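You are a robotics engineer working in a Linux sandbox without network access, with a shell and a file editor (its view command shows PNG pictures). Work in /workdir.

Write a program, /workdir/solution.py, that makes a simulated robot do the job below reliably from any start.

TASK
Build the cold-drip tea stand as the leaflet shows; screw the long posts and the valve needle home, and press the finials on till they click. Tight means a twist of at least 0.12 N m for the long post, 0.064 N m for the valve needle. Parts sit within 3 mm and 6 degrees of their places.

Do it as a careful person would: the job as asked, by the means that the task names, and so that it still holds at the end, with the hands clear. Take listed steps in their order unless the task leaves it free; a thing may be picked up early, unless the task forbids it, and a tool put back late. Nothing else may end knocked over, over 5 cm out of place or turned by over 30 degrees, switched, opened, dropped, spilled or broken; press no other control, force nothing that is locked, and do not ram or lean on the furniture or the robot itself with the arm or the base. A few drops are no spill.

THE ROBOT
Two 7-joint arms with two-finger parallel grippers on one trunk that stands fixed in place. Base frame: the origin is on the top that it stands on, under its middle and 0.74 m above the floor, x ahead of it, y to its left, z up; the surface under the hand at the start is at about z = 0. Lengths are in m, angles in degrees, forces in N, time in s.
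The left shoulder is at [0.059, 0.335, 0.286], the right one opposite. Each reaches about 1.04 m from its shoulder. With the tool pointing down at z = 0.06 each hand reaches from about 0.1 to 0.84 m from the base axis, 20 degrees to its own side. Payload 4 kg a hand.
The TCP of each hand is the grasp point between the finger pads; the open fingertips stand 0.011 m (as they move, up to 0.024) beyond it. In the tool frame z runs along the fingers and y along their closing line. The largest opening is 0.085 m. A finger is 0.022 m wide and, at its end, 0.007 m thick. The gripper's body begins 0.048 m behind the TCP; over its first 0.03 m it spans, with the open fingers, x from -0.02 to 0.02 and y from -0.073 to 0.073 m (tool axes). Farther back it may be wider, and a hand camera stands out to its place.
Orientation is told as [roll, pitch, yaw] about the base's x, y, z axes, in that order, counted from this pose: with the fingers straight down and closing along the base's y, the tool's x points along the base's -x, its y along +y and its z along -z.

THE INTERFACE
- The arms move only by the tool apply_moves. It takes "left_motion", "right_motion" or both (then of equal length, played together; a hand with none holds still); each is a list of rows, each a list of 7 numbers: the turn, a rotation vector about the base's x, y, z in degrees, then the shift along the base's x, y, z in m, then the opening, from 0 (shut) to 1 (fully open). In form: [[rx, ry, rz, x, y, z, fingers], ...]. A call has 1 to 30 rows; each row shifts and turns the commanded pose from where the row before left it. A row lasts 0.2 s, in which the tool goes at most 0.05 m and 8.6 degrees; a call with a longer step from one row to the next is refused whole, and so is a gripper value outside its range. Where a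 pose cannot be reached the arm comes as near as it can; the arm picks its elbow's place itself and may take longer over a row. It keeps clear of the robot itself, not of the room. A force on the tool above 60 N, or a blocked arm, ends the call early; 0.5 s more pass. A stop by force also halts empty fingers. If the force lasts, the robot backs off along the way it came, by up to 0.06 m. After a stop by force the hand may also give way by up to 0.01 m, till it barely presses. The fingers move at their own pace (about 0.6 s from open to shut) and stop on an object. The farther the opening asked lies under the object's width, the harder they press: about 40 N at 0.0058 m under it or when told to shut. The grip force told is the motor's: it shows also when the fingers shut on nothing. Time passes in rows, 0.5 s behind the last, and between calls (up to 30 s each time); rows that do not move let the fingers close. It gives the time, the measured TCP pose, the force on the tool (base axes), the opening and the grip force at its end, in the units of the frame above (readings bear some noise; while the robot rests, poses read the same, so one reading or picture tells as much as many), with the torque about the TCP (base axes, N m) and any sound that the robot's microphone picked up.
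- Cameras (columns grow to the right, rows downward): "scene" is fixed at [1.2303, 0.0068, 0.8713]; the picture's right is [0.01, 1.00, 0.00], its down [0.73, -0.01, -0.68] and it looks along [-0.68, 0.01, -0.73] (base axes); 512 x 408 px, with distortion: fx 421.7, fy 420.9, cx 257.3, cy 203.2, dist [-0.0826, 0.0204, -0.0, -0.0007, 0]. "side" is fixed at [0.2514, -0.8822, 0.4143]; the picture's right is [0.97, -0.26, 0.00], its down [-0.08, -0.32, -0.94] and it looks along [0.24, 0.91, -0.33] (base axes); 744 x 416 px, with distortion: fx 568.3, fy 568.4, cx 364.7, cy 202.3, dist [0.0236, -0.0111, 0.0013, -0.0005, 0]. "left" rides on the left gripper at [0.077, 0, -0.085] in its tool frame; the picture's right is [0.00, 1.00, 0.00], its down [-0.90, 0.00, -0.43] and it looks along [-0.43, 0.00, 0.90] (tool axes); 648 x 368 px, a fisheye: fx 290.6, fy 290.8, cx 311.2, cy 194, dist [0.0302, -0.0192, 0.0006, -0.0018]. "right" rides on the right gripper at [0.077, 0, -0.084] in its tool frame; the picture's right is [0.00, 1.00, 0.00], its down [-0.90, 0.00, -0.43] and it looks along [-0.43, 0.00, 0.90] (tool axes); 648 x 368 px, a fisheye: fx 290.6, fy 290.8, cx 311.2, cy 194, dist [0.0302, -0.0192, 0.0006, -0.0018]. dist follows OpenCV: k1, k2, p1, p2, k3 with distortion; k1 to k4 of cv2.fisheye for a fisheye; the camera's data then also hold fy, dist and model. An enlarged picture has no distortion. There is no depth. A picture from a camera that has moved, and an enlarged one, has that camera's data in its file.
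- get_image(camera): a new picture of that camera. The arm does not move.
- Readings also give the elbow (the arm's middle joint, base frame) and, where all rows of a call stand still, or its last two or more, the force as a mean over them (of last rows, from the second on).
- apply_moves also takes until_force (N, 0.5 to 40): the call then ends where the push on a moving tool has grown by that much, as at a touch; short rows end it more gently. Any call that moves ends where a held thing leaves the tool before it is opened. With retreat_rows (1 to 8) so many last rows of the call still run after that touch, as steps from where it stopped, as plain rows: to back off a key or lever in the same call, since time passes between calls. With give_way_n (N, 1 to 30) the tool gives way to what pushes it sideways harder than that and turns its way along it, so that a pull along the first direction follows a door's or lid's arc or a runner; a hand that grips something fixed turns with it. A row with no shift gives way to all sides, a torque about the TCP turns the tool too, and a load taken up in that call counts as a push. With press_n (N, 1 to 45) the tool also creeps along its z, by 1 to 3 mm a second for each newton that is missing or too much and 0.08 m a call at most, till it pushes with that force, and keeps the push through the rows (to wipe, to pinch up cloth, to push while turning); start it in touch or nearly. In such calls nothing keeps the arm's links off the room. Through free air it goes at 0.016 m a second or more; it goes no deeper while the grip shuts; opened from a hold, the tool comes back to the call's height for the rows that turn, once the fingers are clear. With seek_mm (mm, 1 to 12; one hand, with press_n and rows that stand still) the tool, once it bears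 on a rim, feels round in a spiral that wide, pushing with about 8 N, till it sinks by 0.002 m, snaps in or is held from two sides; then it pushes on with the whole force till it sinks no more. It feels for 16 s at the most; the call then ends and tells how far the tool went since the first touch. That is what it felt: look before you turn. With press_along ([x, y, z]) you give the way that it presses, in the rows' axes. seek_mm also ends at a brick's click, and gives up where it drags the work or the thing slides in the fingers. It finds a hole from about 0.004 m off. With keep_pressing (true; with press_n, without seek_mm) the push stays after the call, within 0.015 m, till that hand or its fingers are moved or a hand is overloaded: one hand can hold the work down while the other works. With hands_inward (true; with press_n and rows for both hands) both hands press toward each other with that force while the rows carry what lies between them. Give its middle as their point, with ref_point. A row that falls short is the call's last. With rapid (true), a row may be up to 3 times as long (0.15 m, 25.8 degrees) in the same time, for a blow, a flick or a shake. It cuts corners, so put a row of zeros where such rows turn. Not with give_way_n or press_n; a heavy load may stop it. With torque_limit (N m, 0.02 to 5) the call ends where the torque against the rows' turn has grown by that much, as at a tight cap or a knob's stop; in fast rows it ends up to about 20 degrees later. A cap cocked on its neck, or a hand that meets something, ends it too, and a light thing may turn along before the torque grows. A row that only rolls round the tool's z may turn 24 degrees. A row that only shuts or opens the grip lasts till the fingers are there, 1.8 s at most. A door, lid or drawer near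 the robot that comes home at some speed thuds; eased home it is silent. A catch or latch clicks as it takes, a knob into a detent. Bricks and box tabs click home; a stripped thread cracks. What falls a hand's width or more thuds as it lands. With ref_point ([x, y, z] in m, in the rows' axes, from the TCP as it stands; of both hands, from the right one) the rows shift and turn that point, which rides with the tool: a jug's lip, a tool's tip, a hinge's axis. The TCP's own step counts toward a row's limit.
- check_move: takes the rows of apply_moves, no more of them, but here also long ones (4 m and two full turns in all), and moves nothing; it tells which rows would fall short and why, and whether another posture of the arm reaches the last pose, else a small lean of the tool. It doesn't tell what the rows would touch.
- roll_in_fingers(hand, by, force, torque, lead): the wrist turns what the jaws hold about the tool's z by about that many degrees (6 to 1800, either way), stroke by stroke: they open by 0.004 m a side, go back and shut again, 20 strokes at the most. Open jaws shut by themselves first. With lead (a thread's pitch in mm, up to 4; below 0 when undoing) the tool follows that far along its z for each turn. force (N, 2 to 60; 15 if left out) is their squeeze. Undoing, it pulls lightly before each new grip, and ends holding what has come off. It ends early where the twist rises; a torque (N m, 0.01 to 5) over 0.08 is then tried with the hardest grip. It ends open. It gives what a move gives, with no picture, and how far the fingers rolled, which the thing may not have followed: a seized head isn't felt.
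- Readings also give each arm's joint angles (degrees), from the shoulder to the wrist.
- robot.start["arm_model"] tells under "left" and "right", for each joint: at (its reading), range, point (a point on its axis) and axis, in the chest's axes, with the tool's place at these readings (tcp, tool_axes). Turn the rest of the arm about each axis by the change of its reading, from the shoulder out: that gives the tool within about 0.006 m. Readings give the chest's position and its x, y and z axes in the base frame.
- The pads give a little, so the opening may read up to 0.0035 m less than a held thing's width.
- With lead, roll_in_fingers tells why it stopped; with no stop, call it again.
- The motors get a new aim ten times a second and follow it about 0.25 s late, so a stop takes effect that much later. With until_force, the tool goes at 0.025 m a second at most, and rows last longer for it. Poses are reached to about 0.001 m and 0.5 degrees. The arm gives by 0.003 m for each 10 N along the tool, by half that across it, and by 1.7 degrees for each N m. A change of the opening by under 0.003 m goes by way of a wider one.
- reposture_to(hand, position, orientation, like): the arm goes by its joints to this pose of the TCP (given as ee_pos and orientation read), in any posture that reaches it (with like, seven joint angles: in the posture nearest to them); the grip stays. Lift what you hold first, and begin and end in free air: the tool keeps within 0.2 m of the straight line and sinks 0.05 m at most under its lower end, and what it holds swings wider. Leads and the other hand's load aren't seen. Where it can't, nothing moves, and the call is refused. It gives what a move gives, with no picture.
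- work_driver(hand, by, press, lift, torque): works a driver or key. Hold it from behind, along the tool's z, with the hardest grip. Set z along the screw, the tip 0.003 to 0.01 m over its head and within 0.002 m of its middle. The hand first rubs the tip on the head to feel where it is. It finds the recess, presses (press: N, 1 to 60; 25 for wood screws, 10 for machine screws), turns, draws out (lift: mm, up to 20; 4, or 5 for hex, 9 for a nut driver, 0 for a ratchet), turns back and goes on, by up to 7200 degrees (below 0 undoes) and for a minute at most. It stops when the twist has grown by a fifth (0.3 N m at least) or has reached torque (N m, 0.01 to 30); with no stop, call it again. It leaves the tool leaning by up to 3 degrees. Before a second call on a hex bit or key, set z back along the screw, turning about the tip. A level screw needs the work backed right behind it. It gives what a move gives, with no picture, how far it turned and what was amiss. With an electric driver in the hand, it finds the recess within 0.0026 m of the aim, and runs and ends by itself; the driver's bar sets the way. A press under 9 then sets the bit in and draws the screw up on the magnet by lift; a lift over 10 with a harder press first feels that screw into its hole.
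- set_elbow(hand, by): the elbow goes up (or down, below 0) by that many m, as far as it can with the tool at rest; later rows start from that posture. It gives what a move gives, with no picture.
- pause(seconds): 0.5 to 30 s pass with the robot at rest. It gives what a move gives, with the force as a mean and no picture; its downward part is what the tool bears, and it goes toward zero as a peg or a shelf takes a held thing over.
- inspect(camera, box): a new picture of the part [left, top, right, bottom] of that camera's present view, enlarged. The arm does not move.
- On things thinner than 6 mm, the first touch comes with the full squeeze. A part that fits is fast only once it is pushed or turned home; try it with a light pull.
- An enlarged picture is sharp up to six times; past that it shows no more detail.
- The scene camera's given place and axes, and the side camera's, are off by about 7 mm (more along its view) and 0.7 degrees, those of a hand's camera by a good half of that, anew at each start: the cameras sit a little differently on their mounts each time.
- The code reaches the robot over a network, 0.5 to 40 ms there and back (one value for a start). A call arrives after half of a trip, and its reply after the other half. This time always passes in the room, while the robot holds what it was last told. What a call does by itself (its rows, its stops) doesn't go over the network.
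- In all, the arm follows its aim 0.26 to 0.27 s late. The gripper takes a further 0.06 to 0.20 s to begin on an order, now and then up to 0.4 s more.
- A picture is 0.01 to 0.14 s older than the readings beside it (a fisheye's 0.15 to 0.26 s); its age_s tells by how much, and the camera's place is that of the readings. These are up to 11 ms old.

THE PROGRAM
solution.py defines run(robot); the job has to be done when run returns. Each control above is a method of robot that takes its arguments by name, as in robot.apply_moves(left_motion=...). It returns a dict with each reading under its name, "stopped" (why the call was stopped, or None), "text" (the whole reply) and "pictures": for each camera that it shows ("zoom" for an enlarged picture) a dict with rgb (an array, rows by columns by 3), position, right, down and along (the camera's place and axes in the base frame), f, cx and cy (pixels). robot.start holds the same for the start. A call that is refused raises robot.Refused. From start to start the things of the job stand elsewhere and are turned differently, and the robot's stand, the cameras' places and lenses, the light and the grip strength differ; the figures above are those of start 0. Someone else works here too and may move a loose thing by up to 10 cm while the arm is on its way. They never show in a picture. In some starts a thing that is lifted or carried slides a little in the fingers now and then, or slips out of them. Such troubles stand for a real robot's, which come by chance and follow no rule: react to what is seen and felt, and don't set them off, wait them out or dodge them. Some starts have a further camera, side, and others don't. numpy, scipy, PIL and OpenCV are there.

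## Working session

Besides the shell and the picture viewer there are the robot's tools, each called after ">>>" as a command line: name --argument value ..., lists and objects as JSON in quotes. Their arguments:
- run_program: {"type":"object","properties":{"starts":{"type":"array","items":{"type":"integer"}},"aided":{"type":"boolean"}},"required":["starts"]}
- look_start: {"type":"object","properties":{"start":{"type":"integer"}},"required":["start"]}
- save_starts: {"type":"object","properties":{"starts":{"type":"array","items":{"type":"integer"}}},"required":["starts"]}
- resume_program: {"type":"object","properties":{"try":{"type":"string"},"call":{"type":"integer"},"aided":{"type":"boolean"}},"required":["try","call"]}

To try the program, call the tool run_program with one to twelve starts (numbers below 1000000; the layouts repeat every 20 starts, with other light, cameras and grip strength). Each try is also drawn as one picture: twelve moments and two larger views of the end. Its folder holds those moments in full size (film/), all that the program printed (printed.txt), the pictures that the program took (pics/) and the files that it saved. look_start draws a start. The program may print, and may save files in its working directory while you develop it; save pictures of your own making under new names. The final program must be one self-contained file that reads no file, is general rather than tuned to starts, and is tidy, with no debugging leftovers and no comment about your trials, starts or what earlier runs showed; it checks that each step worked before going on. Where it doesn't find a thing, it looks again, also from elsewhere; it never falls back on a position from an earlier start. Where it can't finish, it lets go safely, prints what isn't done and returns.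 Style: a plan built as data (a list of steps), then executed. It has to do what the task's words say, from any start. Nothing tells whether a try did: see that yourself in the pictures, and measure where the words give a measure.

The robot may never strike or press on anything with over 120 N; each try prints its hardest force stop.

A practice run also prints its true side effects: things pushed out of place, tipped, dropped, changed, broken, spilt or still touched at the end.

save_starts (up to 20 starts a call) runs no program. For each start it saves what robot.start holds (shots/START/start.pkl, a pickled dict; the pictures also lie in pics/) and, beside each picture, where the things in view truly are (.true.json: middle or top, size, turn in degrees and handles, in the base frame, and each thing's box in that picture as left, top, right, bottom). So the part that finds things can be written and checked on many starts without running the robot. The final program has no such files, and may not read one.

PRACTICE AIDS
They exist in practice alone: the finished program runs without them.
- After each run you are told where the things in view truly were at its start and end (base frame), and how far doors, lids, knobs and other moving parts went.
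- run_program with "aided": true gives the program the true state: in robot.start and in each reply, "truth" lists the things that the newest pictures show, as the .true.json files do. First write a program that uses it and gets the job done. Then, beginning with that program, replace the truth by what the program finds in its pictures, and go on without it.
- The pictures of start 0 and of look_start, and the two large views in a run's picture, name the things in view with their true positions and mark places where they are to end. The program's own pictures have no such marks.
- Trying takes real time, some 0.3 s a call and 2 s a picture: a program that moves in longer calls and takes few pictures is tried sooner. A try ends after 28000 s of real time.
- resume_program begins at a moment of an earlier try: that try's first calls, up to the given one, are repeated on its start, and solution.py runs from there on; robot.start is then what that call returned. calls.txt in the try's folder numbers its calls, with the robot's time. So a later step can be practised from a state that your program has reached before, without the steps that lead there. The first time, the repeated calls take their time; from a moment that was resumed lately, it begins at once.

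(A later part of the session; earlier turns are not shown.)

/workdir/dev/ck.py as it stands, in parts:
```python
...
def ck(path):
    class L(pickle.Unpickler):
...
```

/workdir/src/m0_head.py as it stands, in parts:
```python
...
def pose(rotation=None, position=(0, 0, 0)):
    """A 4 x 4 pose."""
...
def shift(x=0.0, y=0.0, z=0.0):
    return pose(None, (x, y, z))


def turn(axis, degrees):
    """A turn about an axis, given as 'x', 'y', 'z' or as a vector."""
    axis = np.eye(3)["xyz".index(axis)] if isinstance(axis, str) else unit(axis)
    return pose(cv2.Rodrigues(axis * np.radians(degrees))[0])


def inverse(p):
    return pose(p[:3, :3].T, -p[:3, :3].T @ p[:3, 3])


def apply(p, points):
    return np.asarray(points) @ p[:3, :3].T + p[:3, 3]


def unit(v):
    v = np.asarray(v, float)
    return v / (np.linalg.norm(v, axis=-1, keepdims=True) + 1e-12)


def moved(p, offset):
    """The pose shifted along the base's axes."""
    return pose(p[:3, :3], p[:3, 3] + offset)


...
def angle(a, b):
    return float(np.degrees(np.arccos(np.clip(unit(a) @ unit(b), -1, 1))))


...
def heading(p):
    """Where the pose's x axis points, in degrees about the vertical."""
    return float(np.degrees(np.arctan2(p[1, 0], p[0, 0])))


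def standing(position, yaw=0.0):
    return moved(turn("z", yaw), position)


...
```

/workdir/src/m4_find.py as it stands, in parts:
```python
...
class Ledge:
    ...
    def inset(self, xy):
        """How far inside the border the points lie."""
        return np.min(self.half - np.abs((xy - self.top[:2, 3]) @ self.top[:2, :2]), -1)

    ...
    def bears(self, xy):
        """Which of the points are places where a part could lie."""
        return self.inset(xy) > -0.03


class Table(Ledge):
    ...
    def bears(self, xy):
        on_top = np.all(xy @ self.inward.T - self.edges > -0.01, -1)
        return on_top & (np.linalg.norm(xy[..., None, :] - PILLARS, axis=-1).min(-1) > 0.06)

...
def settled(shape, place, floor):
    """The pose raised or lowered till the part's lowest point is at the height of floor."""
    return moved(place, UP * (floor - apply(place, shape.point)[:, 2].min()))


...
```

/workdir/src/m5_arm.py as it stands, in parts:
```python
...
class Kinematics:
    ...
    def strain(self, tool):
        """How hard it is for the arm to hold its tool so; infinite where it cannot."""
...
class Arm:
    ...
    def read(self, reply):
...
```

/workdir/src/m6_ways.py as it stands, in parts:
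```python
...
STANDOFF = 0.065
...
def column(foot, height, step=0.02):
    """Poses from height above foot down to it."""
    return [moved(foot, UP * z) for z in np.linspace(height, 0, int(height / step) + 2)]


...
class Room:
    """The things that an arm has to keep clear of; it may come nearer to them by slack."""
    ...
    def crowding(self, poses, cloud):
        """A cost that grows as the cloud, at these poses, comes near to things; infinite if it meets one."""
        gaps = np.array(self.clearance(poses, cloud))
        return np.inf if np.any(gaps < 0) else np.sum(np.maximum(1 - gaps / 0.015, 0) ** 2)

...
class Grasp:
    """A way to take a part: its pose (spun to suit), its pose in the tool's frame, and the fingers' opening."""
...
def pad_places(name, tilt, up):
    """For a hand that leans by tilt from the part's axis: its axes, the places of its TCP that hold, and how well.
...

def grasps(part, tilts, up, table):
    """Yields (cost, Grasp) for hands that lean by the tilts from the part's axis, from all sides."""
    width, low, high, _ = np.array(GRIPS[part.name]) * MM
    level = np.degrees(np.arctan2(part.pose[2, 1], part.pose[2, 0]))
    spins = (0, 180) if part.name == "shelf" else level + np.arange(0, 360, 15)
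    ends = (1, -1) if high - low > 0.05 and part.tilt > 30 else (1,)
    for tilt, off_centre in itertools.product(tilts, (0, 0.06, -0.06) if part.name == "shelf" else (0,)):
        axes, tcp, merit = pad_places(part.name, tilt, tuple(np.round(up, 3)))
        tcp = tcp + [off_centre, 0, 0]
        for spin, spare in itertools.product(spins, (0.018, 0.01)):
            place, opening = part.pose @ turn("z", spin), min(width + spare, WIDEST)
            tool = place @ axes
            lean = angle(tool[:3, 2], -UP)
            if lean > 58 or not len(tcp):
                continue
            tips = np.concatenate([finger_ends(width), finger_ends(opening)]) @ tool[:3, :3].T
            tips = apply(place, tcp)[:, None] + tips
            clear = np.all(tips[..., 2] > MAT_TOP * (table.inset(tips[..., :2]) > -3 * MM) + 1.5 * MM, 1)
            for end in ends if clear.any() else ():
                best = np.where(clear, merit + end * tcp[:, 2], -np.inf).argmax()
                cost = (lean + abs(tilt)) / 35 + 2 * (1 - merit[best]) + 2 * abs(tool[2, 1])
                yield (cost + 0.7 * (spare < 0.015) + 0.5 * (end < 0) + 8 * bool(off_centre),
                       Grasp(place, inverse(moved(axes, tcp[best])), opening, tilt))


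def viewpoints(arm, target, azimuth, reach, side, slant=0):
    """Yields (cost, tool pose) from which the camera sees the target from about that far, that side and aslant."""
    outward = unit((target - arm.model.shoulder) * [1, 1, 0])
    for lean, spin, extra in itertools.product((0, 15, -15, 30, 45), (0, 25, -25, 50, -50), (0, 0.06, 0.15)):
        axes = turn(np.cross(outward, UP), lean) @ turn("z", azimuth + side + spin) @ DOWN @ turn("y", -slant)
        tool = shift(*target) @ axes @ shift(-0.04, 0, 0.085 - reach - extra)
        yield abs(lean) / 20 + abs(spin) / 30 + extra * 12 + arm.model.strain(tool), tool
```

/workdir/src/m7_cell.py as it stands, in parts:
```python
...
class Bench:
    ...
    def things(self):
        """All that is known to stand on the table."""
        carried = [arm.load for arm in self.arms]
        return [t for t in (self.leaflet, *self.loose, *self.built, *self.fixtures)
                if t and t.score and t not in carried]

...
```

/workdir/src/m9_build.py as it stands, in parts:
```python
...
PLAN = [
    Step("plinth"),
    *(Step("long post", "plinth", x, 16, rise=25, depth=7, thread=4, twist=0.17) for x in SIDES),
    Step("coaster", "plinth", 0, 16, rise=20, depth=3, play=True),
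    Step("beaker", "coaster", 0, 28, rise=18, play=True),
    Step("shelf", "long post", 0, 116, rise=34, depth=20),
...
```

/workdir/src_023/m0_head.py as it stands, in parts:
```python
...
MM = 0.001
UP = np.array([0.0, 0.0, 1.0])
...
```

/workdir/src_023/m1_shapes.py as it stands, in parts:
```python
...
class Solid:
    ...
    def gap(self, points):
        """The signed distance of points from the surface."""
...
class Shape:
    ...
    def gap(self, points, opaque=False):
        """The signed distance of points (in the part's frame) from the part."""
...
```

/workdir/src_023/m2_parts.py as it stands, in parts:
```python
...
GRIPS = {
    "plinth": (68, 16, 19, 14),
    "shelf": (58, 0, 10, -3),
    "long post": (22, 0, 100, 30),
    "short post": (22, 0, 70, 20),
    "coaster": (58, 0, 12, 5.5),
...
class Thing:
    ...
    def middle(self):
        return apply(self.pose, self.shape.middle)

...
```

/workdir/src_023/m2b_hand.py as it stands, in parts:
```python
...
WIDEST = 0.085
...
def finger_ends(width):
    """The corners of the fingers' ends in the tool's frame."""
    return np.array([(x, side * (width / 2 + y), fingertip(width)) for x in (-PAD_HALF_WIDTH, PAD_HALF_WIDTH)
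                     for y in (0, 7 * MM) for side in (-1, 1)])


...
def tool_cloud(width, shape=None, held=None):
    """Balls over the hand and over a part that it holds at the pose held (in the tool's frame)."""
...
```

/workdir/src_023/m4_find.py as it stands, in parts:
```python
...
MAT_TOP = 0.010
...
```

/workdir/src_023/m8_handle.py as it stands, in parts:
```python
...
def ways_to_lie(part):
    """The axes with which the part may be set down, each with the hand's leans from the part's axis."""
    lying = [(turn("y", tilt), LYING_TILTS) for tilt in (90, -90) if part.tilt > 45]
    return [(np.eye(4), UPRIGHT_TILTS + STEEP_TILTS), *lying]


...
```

View /workdir/pics/sv.png

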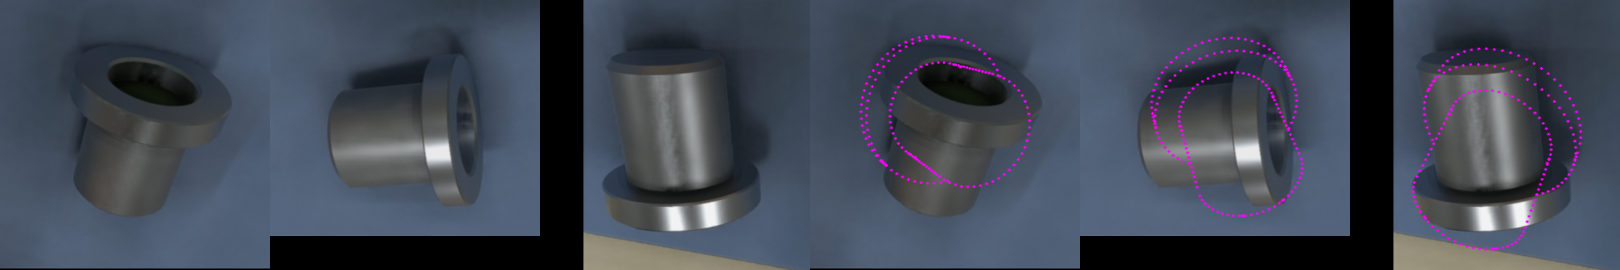

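```bash
cd /workdir && cat > dev/t49.py <<'P'
exec(open('/workdir/dev/ck.py').read())
rows={}
for path in sorted(glob.glob('runs/02[0-3]_start*/ck01_*.pkl')):
    b=ck(path); L=b.leaflet.pose; foot=apply(L,[[-200,-153,1],[200,-153,1]]*np.array(MM))
    T=b.table; loc=(foot[:,:2]-T.top[:2,3])@T.top[:2,:2]; side=np.argmin(T.half)
    rows.setdefault(int(path.split('start')[1].split('/')[0])%20,[]).append(((np.abs(loc[:,side])-T.half[side])*1000).round().astype(int).tolist())
for k in sorted(rows): print(k,rows[k])
P
OMP_NUM_THREADS=1 python3 dev/t49.py
```

```text
0 [[41, 52], [42, 55], [41, 56]]
1 [[40, 69], [41, 67]]
2 [[106, 27], [106, 25], [106, 26]]
3 [[15, 23], [17, 23], [17, 22]]
4 [[23, 95]]
5 [[38, 25], [38, 24], [38, 24]]
6 [[80, 31], [80, 34]]
7 [[45, 26], [44, 24], [47, 24]]
8 [[85, 38], [87, 36], [82, 37]]
9 [[27, 41]]
10 [[89, 38], [89, 39]]
11 [[18, 50]]
12 [[74, 49], [75, 50], [74, 51]]
13 [[83, 49], [82, 52], [80, 49]]
14 [[78, 38], [79, 38], [79, 38]]
15 [[66, 42]]
16 [[57, 79], [57, 79], [58, 78]]
17 [[87, 47], [90, 46], [87, 46]]
18 [[93, 37], [94, 37]]
19 [[23, 29]]
```

```bash
cd /workdir && python3 - <<'P'
exec(open('/workdir/dev/ed.py').read())
s=open('src/m6_ways.py').read()
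a,b=s.index('def grasps(part'),s.index('def viewpoints(')
s=s[:a]+'''def holds(part, tilt, way):
    """Yields ways to hold a part with fingers that point that way: surcharge, shift of the pads, their best side."""
    width, low, high, _ = np.array(GRIPS[part.name]) * MM
    yield 0, 0, UP
    if high - low > 0.05 and part.tilt > 30:
        yield 0.5, 0, -UP
    if abs(tilt) == 90:
        yield 5, -way * (3 * MM + 0.12 * width), -way
    if part.name == "shelf":
        yield from ((8, np.array([off_centre, 0, 0]), UP) for off_centre in (0.06, -0.06))


def grasps(part, tilts, up, table):
    """Yields (cost, Grasp) for hands that lean by the tilts from the part's axis, from all sides."""
    level = np.degrees(np.arctan2(part.pose[2, 1], part.pose[2, 0]))
    spins = (0, 180) if part.name == "shelf" else level + np.arange(0, 360, 15)
    for tilt, spin, spare in itertools.product(tilts, spins, (0.018, 0.01)):
        axes, tcp, merit = pad_places(part.name, tilt, tuple(np.round(up, 3)))
        place, opening = part.pose @ turn("z", spin), min(part.width + spare, WIDEST)
        tool = place @ axes
        lean = angle(tool[:3, 2], -UP)
        ends = np.concatenate([finger_ends(part.width), finger_ends(opening)]) @ tool[:3, :3].T
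        for surcharge, offset, side in holds(part, tilt, axes[:3, 2]) if lean <= 58 else ():
            tips = apply(place, tcp + offset)[:, None] + ends
            clear = np.all(tips[..., 2] > MAT_TOP * (table.inset(tips[..., :2]) > -3 * MM) + 1.5 * MM, 1)
            if clear.any():
                best = np.where(clear, merit + tcp @ side, -np.inf).argmax()
                cost = (lean + abs(tilt)) / 35 + 2 * (1 - merit[best]) + 2 * abs(tool[2, 1]) + 0.7 * (spare < 0.015)
                yield cost + surcharge, Grasp(place, inverse(moved(axes, tcp[best] + offset)), opening, tilt)


'''+s[b:]
open('src/m6_ways.py','w').write(s)
P
cat > dev/t50.py <<'P'
# how often a part that lies in the gutter (or anywhere) can be grasped
exec(open('/workdir/dev/ck.py').read())
rng=np.random.default_rng(0); paths=sorted(glob.glob('runs/02[12]_start*/ck*.pkl')); res={}
def feasible(b,part):
    room=b.room(b.arms[0],without=part); room=Room([t for t in room.things if t.name!='joint'])
    for lie,tilts in ways_to_lie(part):
        for c,g in sorted(grasps(part,tilts,lie[2,:3],b.table),key=lambda x:x[0]):
            if min(a.model.strain(g.tool)+a.model.strain(moved(g.tool,UP*STANDOFF)) for a in b.arms)==np.inf: continue
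            cloud,poses=tool_cloud(g.opening),column(g.tool,STANDOFF)
            if room.crowding(poses,cloud)<np.inf and min(part.shape.gap(apply(inverse(part.pose)@p,cloud[:,:3])).min() for p in poses)>=0: return True
    return False
mode=sys.argv[1]; n=0
while n<int(sys.argv[2]):
    path=paths[rng.integers(len(paths))]; k=int(path.split('/ck')[1][:2])
    if k>=17 or PLAN[k].part in('shelf','coaster','lid','spreader'): continue
    b=ck(path); part=[p for p in b.loose if p.name==PLAN[k].part][0]; L=b.leaflet.pose; b.leaflet.margin=float(os.environ.get('M',6))*MM
    for _ in range(300):
        tilt={'strainer':76,'needle':85}.get(part.name,90)
        if mode=='gutter':
            xy=apply(L,[rng.uniform(-.2,.2),-.153,0])[:2]-unit(L[:2,1])*rng.uniform(0,.08); yaw=heading(L)+rng.choice([0,180])+rng.normal()*15
        else: xy=part.middle[:2]+rng.normal(size=2)*.07; yaw=rng.uniform(0,360)
        floor=MAT_TOP*(b.table.inset(xy)>0)
        if mode=='gutter' and floor or not b.table.bears(xy): continue
        P=settled(part.shape,standing([*xy,0],yaw)@turn('y',tilt)@shift(*-part.shape.middle),floor); pts=apply(P,part.shape.hull)
        if all(t.shape.gap(apply(inverse(t.pose),pts)).min()>-.6*MM for t in b.things()+b.table.things if t is not part): break
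    else: continue
    part.pose=P; n+=1; b.loose=[part] if os.environ.get('ALONE') else b.loose
    res.setdefault(part.name,[]).append(feasible(b,part))
print(mode,{k:f'{sum(v)}/{len(v)}' for k,v in sorted(res.items())},sum(sum(v) for v in res.values()),n)
P
export OMP_NUM_THREADS=1 ALONE=1; cp -r src src_tmp; cp src_023/m6_ways.py src_tmp/; (SRC=src_tmp python3 dev/t50.py gutter 80; SRC=src_tmp python3 dev/t50.py any 120) & (python3 dev/t50.py gutter 80; M=3 python3 dev/t50.py gutter 80;  M=1.5 python3 dev/t50.py gutter 80; M=3 python3 dev/t50.py any 120) > /tmp/o2; wait; echo new; cat /tmp/o2
```

```text
gutter {'beaker': '5/6', 'dripper': '2/4', 'finial': '5/11', 'long post': '10/16', 'needle': '2/8', 'short post': '8/21', 'strainer': '5/10', 'tank': '3/4'} 40 80
any {'beaker': '11/11', 'dripper': '8/9', 'finial': '26/26', 'long post': '23/23', 'needle': '8/8', 'short post': '21/21', 'strainer': '5/5', 'tank': '17/17'} 119 120
new
gutter {'beaker': '6/6', 'dripper': '4/4', 'finial': '7/11', 'long post': '14/16', 'needle': '2/8', 'short post': '10/21', 'strainer': '9/10', 'tank': '4/4'} 56 80
gutter {'beaker': '6/6', 'dripper': '4/4', 'finial': '7/11', 'long post': '14/16', 'needle': '5/8', 'short post': '12/21', 'strainer': '10/10', 'tank': '4/4'} 62 80
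gutter {'beaker': '6/6', 'dripper': '4/4', 'finial': '7/11', 'long post': '15/16', 'needle': '5/8', 'short post': '13/21', 'strainer': '10/10', 'tank': '4/4'} 64 80
any {'beaker': '11/11', 'dripper': '8/9', 'finial': '26/26', 'long post': '23/23', 'needle': '8/8', 'short post': '21/21', 'strainer': '5/5', 'tank': '17/17'} 119 120
```

```bash
cd /workdir && ls && wc -l src/*.py && grep -n "margin" src/m4*.py | head -20 && cat build.sh
```

```text
build.sh
dev
lg.sh
mont.py
pics
runs
shots
solution.py
src
src_017
src_018
src_019
src_020
src_021
src_023
src_old
src_tmp
start0
tt.py
   101 src/m0_head.py
   190 src/m1_shapes.py
    95 src/m2_parts.py
    64 src/m2b_hand.py
   295 src/m3_vision.py
   355 src/m4_find.py
   253 src/m5_arm.py
   188 src/m6_ways.py
   227 src/m7_cell.py
   318 src/m8_handle.py
   366 src/m9_build.py
  2452 total
118:        self.things = [Thing("table", np.eye(4), margin=0.0), Thing("mat", self.top, slab, margin=0.0)]
167:    return Thing("leaflet", board(state), margin=6 * MM, score=score) if score > 0.25 else None
#!/bin/bash
# build.sh            -> final solution.py
# build.sh dev [k=v]  -> with the logging harness (RESUME=path STOP=n)
cd /workdir
python3 - "$@" <<'P'
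import glob,sys
parts=[open(f).read().strip('\n') for f in sorted(glob.glob('src/m*.py'))]
text='\n\n\n'.join(parts)+'\n'
if len(sys.argv)>1:
    cfg=dict(a.split('=',1) for a in sys.argv[2:])
    text+='\n\nCFG = '+repr(cfg)+'\n'+open('dev/harness.py').read()
    if 'EXTRA' in cfg: text+='\n'+open(cfg['EXTRA']).read()
open('solution.py','w').write(text)
compile(text,'solution.py','exec'); print(text.count('\n'),'lines')
P
```

```bash
cd /workdir && cat src/m4*.py
```

```text
# ---------------------------------------------------------------- finding things

MAT_TOP = 0.010
RAIL = 0.010  # the height of the rails on which the shelves are laid out
SURE, PLAIN = 0.38, 0.55  # scores from which a find is believed, and from which it is beyond doubt
LEANS = (6, -6, 13, -13, 22, -22)
LOOKALIKES = {"short post": "long post"}  # a part, and the larger one on which its shape fits too
PILLARS = np.array([[0.06, 0.33], [0.06, -0.33], [0.0, 0.0]])
WORK_AREA = np.array([[0.0, -0.55], [1.02, 0.62]])


def cells(low, high, step):
    """A grid of (x, y) points."""
    return np.stack(np.meshgrid(*(np.arange(a, b, step) for a, b in zip(low, high)), indexing="ij"), -1)


def at_height(xy, z):
    return np.concatenate([xy, np.broadcast_to(z, xy.shape[:-1])[..., None]], -1)


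def agreement(views, maps, points):
    """The mean of the views' maps where they show the points."""
    total = weight = 0.0
    for view, values in zip(views, maps):
        uv = view.project(points)
        shown = view.shows(uv)
        total, weight = total + shown * view.read(values, uv), weight + shown
    return total / (weight + 0.1)


def flat_agreement(views, maps, grid, z):
    """The same for a whole grid at the height z."""
    total = sum(view.lay_flat(values, grid, z) for view, values in zip(views, maps))
    return total / (sum(view.lay_flat(view.clear, grid, z) for view in views) + np.float32(0.1))


def colour_fit(shape, views, place):
    """How far the views show the shape's colours where it would be."""
    return np.concatenate([agreement(views, [view.likeness(look) for view in views], apply(place, points))
                           for look, points in shape.swatches.items()]).mean()


def certainty(shape, views, fit):
    """How surely the views show the shape where it was fitted, by its edges and its colours."""
    return fit.quality * np.sqrt(max(colour_fit(shape, views, fit.place), 0.3))


def contrast(views, maps, boards, half, widths):
    """For each pose of a board of that half size: how much higher the maps are just inside its border than outside."""
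    line, ones = np.linspace(-1, 1, 14), np.ones(14)
    border = np.concatenate([np.c_[line, ones], np.c_[line, -ones], np.c_[ones, line], np.c_[-ones, line]])
    rings = at_height(np.array([border * (half + side * w * MM) for w in widths for side in (-1, 1)]), 0.0)
    points = np.array([apply(board, rings) for board in boards])
    return agreement(views, maps, points).mean(2) @ np.resize([1, -1], len(rings)) / len(widths)


def climb(merit, state):
    """The best merit near the state, found by steps of about 1, and the state that has it."""
    options = {"initial_simplex": np.vstack([state, state + np.eye(len(state))]), "xatol": 0.05}
    best = minimize(lambda s: -merit(s), state, method="Nelder-Mead", options=options)
    return -best.fun, best.x


class Ledge:
    """A flat top that parts may lie on: its pose, half its size, and the height from which it rises."""

    def __init__(self, top, half, foot):
        self.top, self.half, self.foot, self.height = top, half, foot, top[2, 3]

    @classmethod
    def on(cls, thing):
        """The top of an upright thing."""
        solid = thing.shape.solids[0]
        radius, height = solid.profile.max(0)
        return cls(thing.pose @ shift(z=height), solid.core + radius, thing.pose[2, 3])

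    def inset(self, xy):
        """How far inside the border the points lie."""
        return np.min(self.half - np.abs((xy - self.top[:2, 3]) @ self.top[:2, :2]), -1)

    def outward(self, xy):
        """The way out over the nearest border."""
        local = (xy - self.top[:2, 3]) @ self.top[:2, :2]
        side = np.argmin(self.half - np.abs(local))
        return self.top[:3, side] * np.sign(local[side])

    def bears(self, xy):
        """Which of the points are places where a part could lie."""
        return self.inset(xy) > -0.03


class Table(Ledge):
    """The table's top, and the blue mat that forms a ledge on it."""

    STEP = 0.002

    def __init__(self, views):
        grid = cells(*WORK_AREA, self.STEP)
        blue = flat_agreement(views, [v.likeness(["mat"]) for v in views], grid, MAT_TOP)
        points = grid[self.largest_patch(blue > 0.5)]
        yaw = cv2.minAreaRect(np.float32(points))[2]
        low, high = np.percentile(points @ turn("z", yaw)[:2, :2], [0.3, 99.7], axis=0)
        maps = [cv2.GaussianBlur(v.likeness(["mat"]) - v.likeness(["table"]), (0, 0), 1) for v in views]

        def mat(state):
            """The mat's pose and half size, with its sides and its turn changed by the state."""
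            ends = np.array([low, high]) + state[:4].reshape(2, 2) * 0.004
            return turn("z", yaw + state[4] / 2) @ shift(*ends.mean(0), MAT_TOP), (ends[1] - ends[0]) / 2

        _, best = climb(lambda s: contrast(views, maps, [mat(s)[0]], mat(s)[1], [2, 5])[0], np.zeros(5))
        super().__init__(*mat(best), 0.0)
        top = flat_agreement(views, [v.likeness(["mat", "table", "paper"]) for v in views], grid, 0.0)
        corners = cv2.convexHull(np.float32(grid[self.largest_patch(top > 0.6)]))[:, 0]
        self.inward = unit(np.roll(corners, -1, 0) - corners)[:, ::-1] * [-1, 1]
        self.edges = np.sum(corners * self.inward, 1)
        self.bare = np.any([v.lay_flat(v.likeness(["mat"]), grid, MAT_TOP) > 0.45 for v in views], 0) & (blue > 0.2)
        slab = Shape(Solid(rod(1, -30, 0), ("mat",), core=self.half / MM - 1))
        self.things = [Thing("table", np.eye(4), margin=0.0), Thing("mat", self.top, slab, margin=0.0)]

    @staticmethod
    def largest_patch(mask):
        solid = cv2.morphologyEx(np.uint8(mask), cv2.MORPH_OPEN, np.ones((7, 7), np.uint8))
        _, labels, stats, _ = cv2.connectedComponentsWithStats(cv2.dilate(solid, np.ones((15, 15), np.uint8)))
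        return (labels == 1 + stats[1:, cv2.CC_STAT_AREA].argmax()) & (solid > 0)

    def account_for(self, thing):
        """Counts the mat under and next to a thing that is known as bare."""
        grid = cells(*WORK_AREA, self.STEP)
        near = thing.shape.gap(apply(inverse(thing.pose), at_height(grid, MAT_TOP + MM))) < 0.014
        self.bare |= near & (self.inset(grid) > 0)

    def is_bare(self, xy):
        """Which of the points are on the mat and were seen with nothing unknown on them."""
        cell = np.clip(np.round((xy - WORK_AREA[0]) / self.STEP).astype(int), 0, np.array(self.bare.shape) - 1)
        return self.bare[cell[..., 0], cell[..., 1]]

    def bears(self, xy):
        on_top = np.all(xy @ self.inward.T - self.edges > -0.01, -1)
        return on_top & (np.linalg.norm(xy[..., None, :] - PILLARS, axis=-1).min(-1) > 0.06)

    def off_the_brink(self, xy):
        """The way in from the table's nearest edge, and how far the point is short of a safe distance from it."""
        gaps = self.inward @ xy - self.edges
        return np.r_[self.inward[gaps.argmin()], 0], 0.13 - gaps.min()


def find_leaflet(views):
    """The leaflet's leaning board, or None."""
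    maps = [cv2.GaussianBlur(v.likeness(["paper"]) - v.likeness(["table", "mat", "floor"]), (0, 0), 1.5) for v in views]
    half = SHAPES["leaflet"].solids[0].core
    lean = shift(z=0.002) @ turn("x", 60) @ shift(y=half[1])

    def board(state):
        return standing([*state[:2] / 100, 0], state[2]) @ lean

    spots, guesses = cells((0.05, -0.5), (0.9, 0.6), 0.015).reshape(-1, 2), []
    for yaw in range(0, 360, 5):
        behind, turned = turn("z", yaw)[:2, 1], turn("z", yaw) @ lean
        feet = spots[spots @ behind < 0.15]
        feet = feet[agreement(views, maps, at_height(feet + behind * 0.02, 0.035)) > 0]
        if len(feet):
            scores = contrast(views, maps, [moved(turned, [*foot, 0]) for foot in feet], half, [18, 60])
            guesses.append((scores.max(), np.r_[feet[scores.argmax()] * 100, yaw]))
    fits = [climb(lambda s: contrast(views, maps, [board(s)], half, [4, 12])[0], state)
            for _, state in sorted(guesses, key=lambda guess: -guess[0])[:6]]
    score, state = max(fits, key=lambda fit: fit[0], default=(0, None))
    return Thing("leaflet", board(state), margin=6 * MM, score=score) if score > 0.25 else None


def lies(name):
    """The ways in which the part may lie: its axes, and how unusual that is."""
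    if name in OBLONG:
        return [(turn("z", yaw), 0.0) for yaw in range(0, 180, 5)]
    if name == "coaster":
        return [(np.eye(4), 0.0)]
    odd = {"lid": (), "spreader": (30, 130), "strainer": (76,), "finial": (30, 90, 158)}.get(name, (30, 60, 90))
    inverted = [] if "post" in name else [(turn("x", 180), 0.15 if name == "beaker" else 0.05)]
    return [(np.eye(4), 0.0), *inverted,
            *((turn("z", yaw) @ turn("y", tilt), 0.04 if tilt > 70 else 0.08)
              for tilt in odd for yaw in range(0, 360, 15))]


def settled(shape, place, floor):
    """The pose raised or lowered till the part's lowest point is at the height of floor."""
    return moved(place, UP * (floor - apply(place, shape.point)[:, 2].min()))


def tipped(shape, place, axis, degrees):
    """The pose turned about the part's middle."""
    middle = apply(place, shape.middle)
    return shift(*middle) @ turn(axis, degrees) @ shift(*-middle) @ place


class Rest(NamedTuple):
    """A way for a part to rest: its pose, the height of its floor, how unusual it is, and how surely it is seen."""
    place: np.ndarray = None
    floor: float = 0.0
    level: bool = True
    unusual: float = 0.0
    score: float = 0.0


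def surest(rests):
    return max([Rest(), *rests], key=attrgetter("score"))


class Search:
    """Looks for parts on and round a ledge, over a region; what is found is not taken for another part again."""

    def __init__(self, views, ledge, low, high, step, built):
        self.views, self.ledge, self.step = views, ledge, step
        self.grid = cells(low, high, step)
        self.on_top = ledge.inset(self.grid) > 0
        self.possible = np.float32([ledge.bears(row) for row in self.grid]) * self.nearness(self.grid)
        self.claimed = [np.zeros_like(view.clear) for view in views]
        self.taken, self.screens = set(built), [(thing.shape, thing.pose) for thing in built]

    def nearness(self, xy):
        """Parts are less likely far from the ledge."""
        return np.clip(1.4 + 4 * self.ledge.inset(xy), 0.4, 1)

    def claim(self, thing):
        """Leaves the pixels of a known thing out of further searches."""
        self.taken.add(thing)
        for solid in thing.shape.solids:
            if not solid.hole:
                points = apply(thing.pose, solid.edges()[:, 0])
                for view, mask in zip(self.views, self.claimed):
                    view.paint(mask, points, 1, 2)

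    def maps(self, name):
        """For each look of the part, a map for each view of where it shows."""
        return {look: [view.likeness(look) * (1 - np.float32(0.7) * mask)
                       for view, mask in zip(self.views, self.claimed)] for look in SHAPES[name].swatches}

    def colour_peaks(self, name, maps):
        """Yields the poses in which the part's colours fit best: score, spot, how unusual, pose."""
        shape, (rows, cols) = SHAPES[name], self.on_top.shape
        pad = int(shape.reach / self.step) + 2

        @cache
        def layer(look, level):
            planes = [flat_agreement(self.views, maps[look], self.grid, floor + level * self.step)
                      for floor in (self.ledge.height, self.ledge.foot)]
            return np.pad(np.where(self.on_top, *planes), pad)

        for axes, unusual in lies(name):
            place = settled(shape, axes @ shift(*-shape.middle), 0.005 if name == "shelf" else 0.0)
            swatches = [(look, *at) for look, points in shape.swatches.items()
                        for at in np.round(apply(place, points) / self.step).astype(int)]
            score = sum(layer(look, level)[pad + i:pad + i + rows, pad + j:pad + j + cols]
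                        for look, i, j, level in swatches) * self.possible / len(swatches)
            for _ in range(4):
                i, j = np.unravel_index(score.argmax(), score.shape)
                yield score[i, j] - unusual, self.grid[i, j], unusual, moved(place, [*self.grid[i, j], 0])
                score[max(i - 6, 0):i + 7, max(j - 6, 0):j + 7] = 0

    def guesses(self, name, maps, count, apart):
        """The best of the colour peaks, so many degrees apart where they are on the same spot."""
        peaks, chosen = sorted(self.colour_peaks(name, maps), key=lambda peak: -peak[0]), []
        for score, spot, unusual, place in peaks:
            peers = [c for c in chosen if bool(c[1]) == bool(unusual)]
            twins = [c for c in peers if np.linalg.norm(c[0] - spot) < 0.025]
            alike = any(angle(c[2][:3, 2], place[:3, 2]) < apart for c in twins)
            if score > max(0.12, 0.5 * peaks[0][0]) and len(peers) < (count if unusual else 3) and not alike:
                chosen.append((spot, unusual, place))
        return chosen

    def rests(self, name, spot, unusual, place):
        """The ways in which a guess may rest: beside the ledge, on it, on rails, or across its border."""
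        shape, ledge, inset = SHAPES[name], self.ledge, self.ledge.inset(spot)
        level = abs(place[2, 2]) > 0.99 and name != "needle"
        on_top, beside = inset > -shape.radius - 0.005, inset < (0.005 if level else shape.radius)
        floors = (ledge.foot, ledge.height, ledge.height + RAIL)
        for floor in itertools.compress(floors, (beside, on_top, name == "shelf")):
            yield Rest(place, floor, level, unusual)
        if on_top and inset < shape.radius and level:
            border = np.cross(UP, ledge.outward(spot))
            for tilt in (14, 27):
                yield Rest(tipped(shape, place, border, tilt), ledge.foot, False, unusual + 0.05)

    def refine(self, shape, rest, views, reach):
        """Fits the part to the edges in the views, as it rests on its floor."""
        give = 0 if rest.level else 8
        place = best_shift(shape, views, settled(shape, rest.place, rest.floor), np.eye(3), reach, self.screens)
        place = fit_pose(shape, views, place, [3, 3, give / 6, give, give, 8], screens=self.screens,
                         spreads=(reach / MM / 4, 2, 1.5) if give or shape.radius > 0.05 else (1.5,)).place
        place = settled(shape, place, rest.floor)
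        fits = [fit_pose(shape, [view], place, [2, 2, give / 12, give / 3, give / 3, 2], spreads=(1.2, 0.8, 0.6),
                         screens=self.screens) for view in views]
        return Fit(fits[0].place, *np.mean([fit[1:] for fit in fits], 0))

    def judge(self, name, maps, rest, reach=0.008):
        """A way to rest as it fits the nearest views best, with its score from 0 to 1."""
        shape = SHAPES[name]
        place = settled(shape, rest.place, rest.floor)
        views = sorted((v for v in self.views if np.mean(v.shows(v.project(apply(place, shape.point)))) > 0.6),
                       key=lambda v: np.linalg.norm(v.eye - apply(place, shape.middle)))[:3]
        if not views:
            return Rest()
        place, quality, _ = self.refine(shape, rest, views, reach)
        if name in LOOKALIKES and quality > SURE:
            rival = self.refine(SHAPES[LOOKALIKES[name]], rest._replace(place=place), views, reach / 4)
            quality *= rival.quality < quality + 0.2
        colour = np.concatenate([agreement(self.views, maps[look], apply(place, points))
                                 for look, points in shape.swatches.items()]).mean()
        likely = (1 - rest.unusual) * self.nearness(place[:2, 3]) * self.plausible(name, place, rest.floor)
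        return rest._replace(place=place, score=np.sqrt(colour) * quality * likely)

    def trials(self, name, maps, count, apart, reach, enough):
        """The ways to rest of the best guesses, judged till the score of one is enough."""
        trials = []
        for guess in self.guesses(name, maps, count, apart):
            if surest(trials).score <= enough:
                trials += [self.judge(name, maps, rest, reach) for rest in self.rests(name, *guess)]
        return trials

    def find(self, name, reach=0.012):
        """How the part rests, as far as views from afar show it."""
        return surest(self.trials(name, self.maps(name), 6, 40, reach, 0.6))

    def study(self, name):
        """The same for close views; more ways to lie are tried and, where in doubt, ways to lean on something."""
        shape, maps = SHAPES[name], self.maps(name)
        count, apart = (60, 10) if shape.reach < 0.03 else (12, 40)
        trials = self.trials(name, maps, count, apart, 0.008, 0.8)
        best, flat = surest(trials), surest(rest for rest in trials if rest.level)
        for axis, degrees in itertools.product((0, 1), LEANS) if flat.score and best.score <= PLAIN else ():
            leaning = tipped(shape, flat.place, flat.place[:3, axis], degrees)
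            best = surest([best, self.judge(name, maps, Rest(leaning, flat.floor, False, flat.unusual + 0.12))])
        for degrees in (0, 10, -10, 10, -10, 0) if best.score <= 0.8 and not best.level else ():
            best = surest([best, self.judge(name, maps, best._replace(place=tipped(shape, best.place, "z", degrees)))])
        return best

    def assign(self, parts, least):
        """Finds the parts, the surest first, so that none is given the place of another."""
        queue = [(-1.0, k, part) for k, part in enumerate(parts)]
        while queue:
            before, k, part = heapq.heappop(queue)
            part.lose()
            place, *_, score = self.find(part.name)
            if score > least and (score > PLAIN or not queue or score >= -queue[0][0]):
                part.pose, part.score = place, score
                self.claim(part)
            elif score > least or before == -1.0:
                heapq.heappush(queue, (-score, k, part))

    def plausible(self, name, place, floor):
        """Less than 1 for a pose that is inside the ledge or another thing, or that hangs in the air."""
        shape, ledge = SHAPES[name], self.ledge
        inside, points = apply(place, np.concatenate(list(shape.swatches.values()))), apply(place, shape.point)
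        clash = any(np.mean(t.shape.gap(apply(inverse(t.pose), inside)) < -MM) > 0.1 for t in self.taken)
        sunk = np.max(np.minimum(ledge.inset(points[:, :2]), ledge.height - points[:, 2])) > 0.005
        hangs = floor > ledge.foot and ledge.inset(apply(place, shape.middle)[:2]) < -0.006
        return 0.0 if clash else 0.7 if sunk or hangs else 1.0
```

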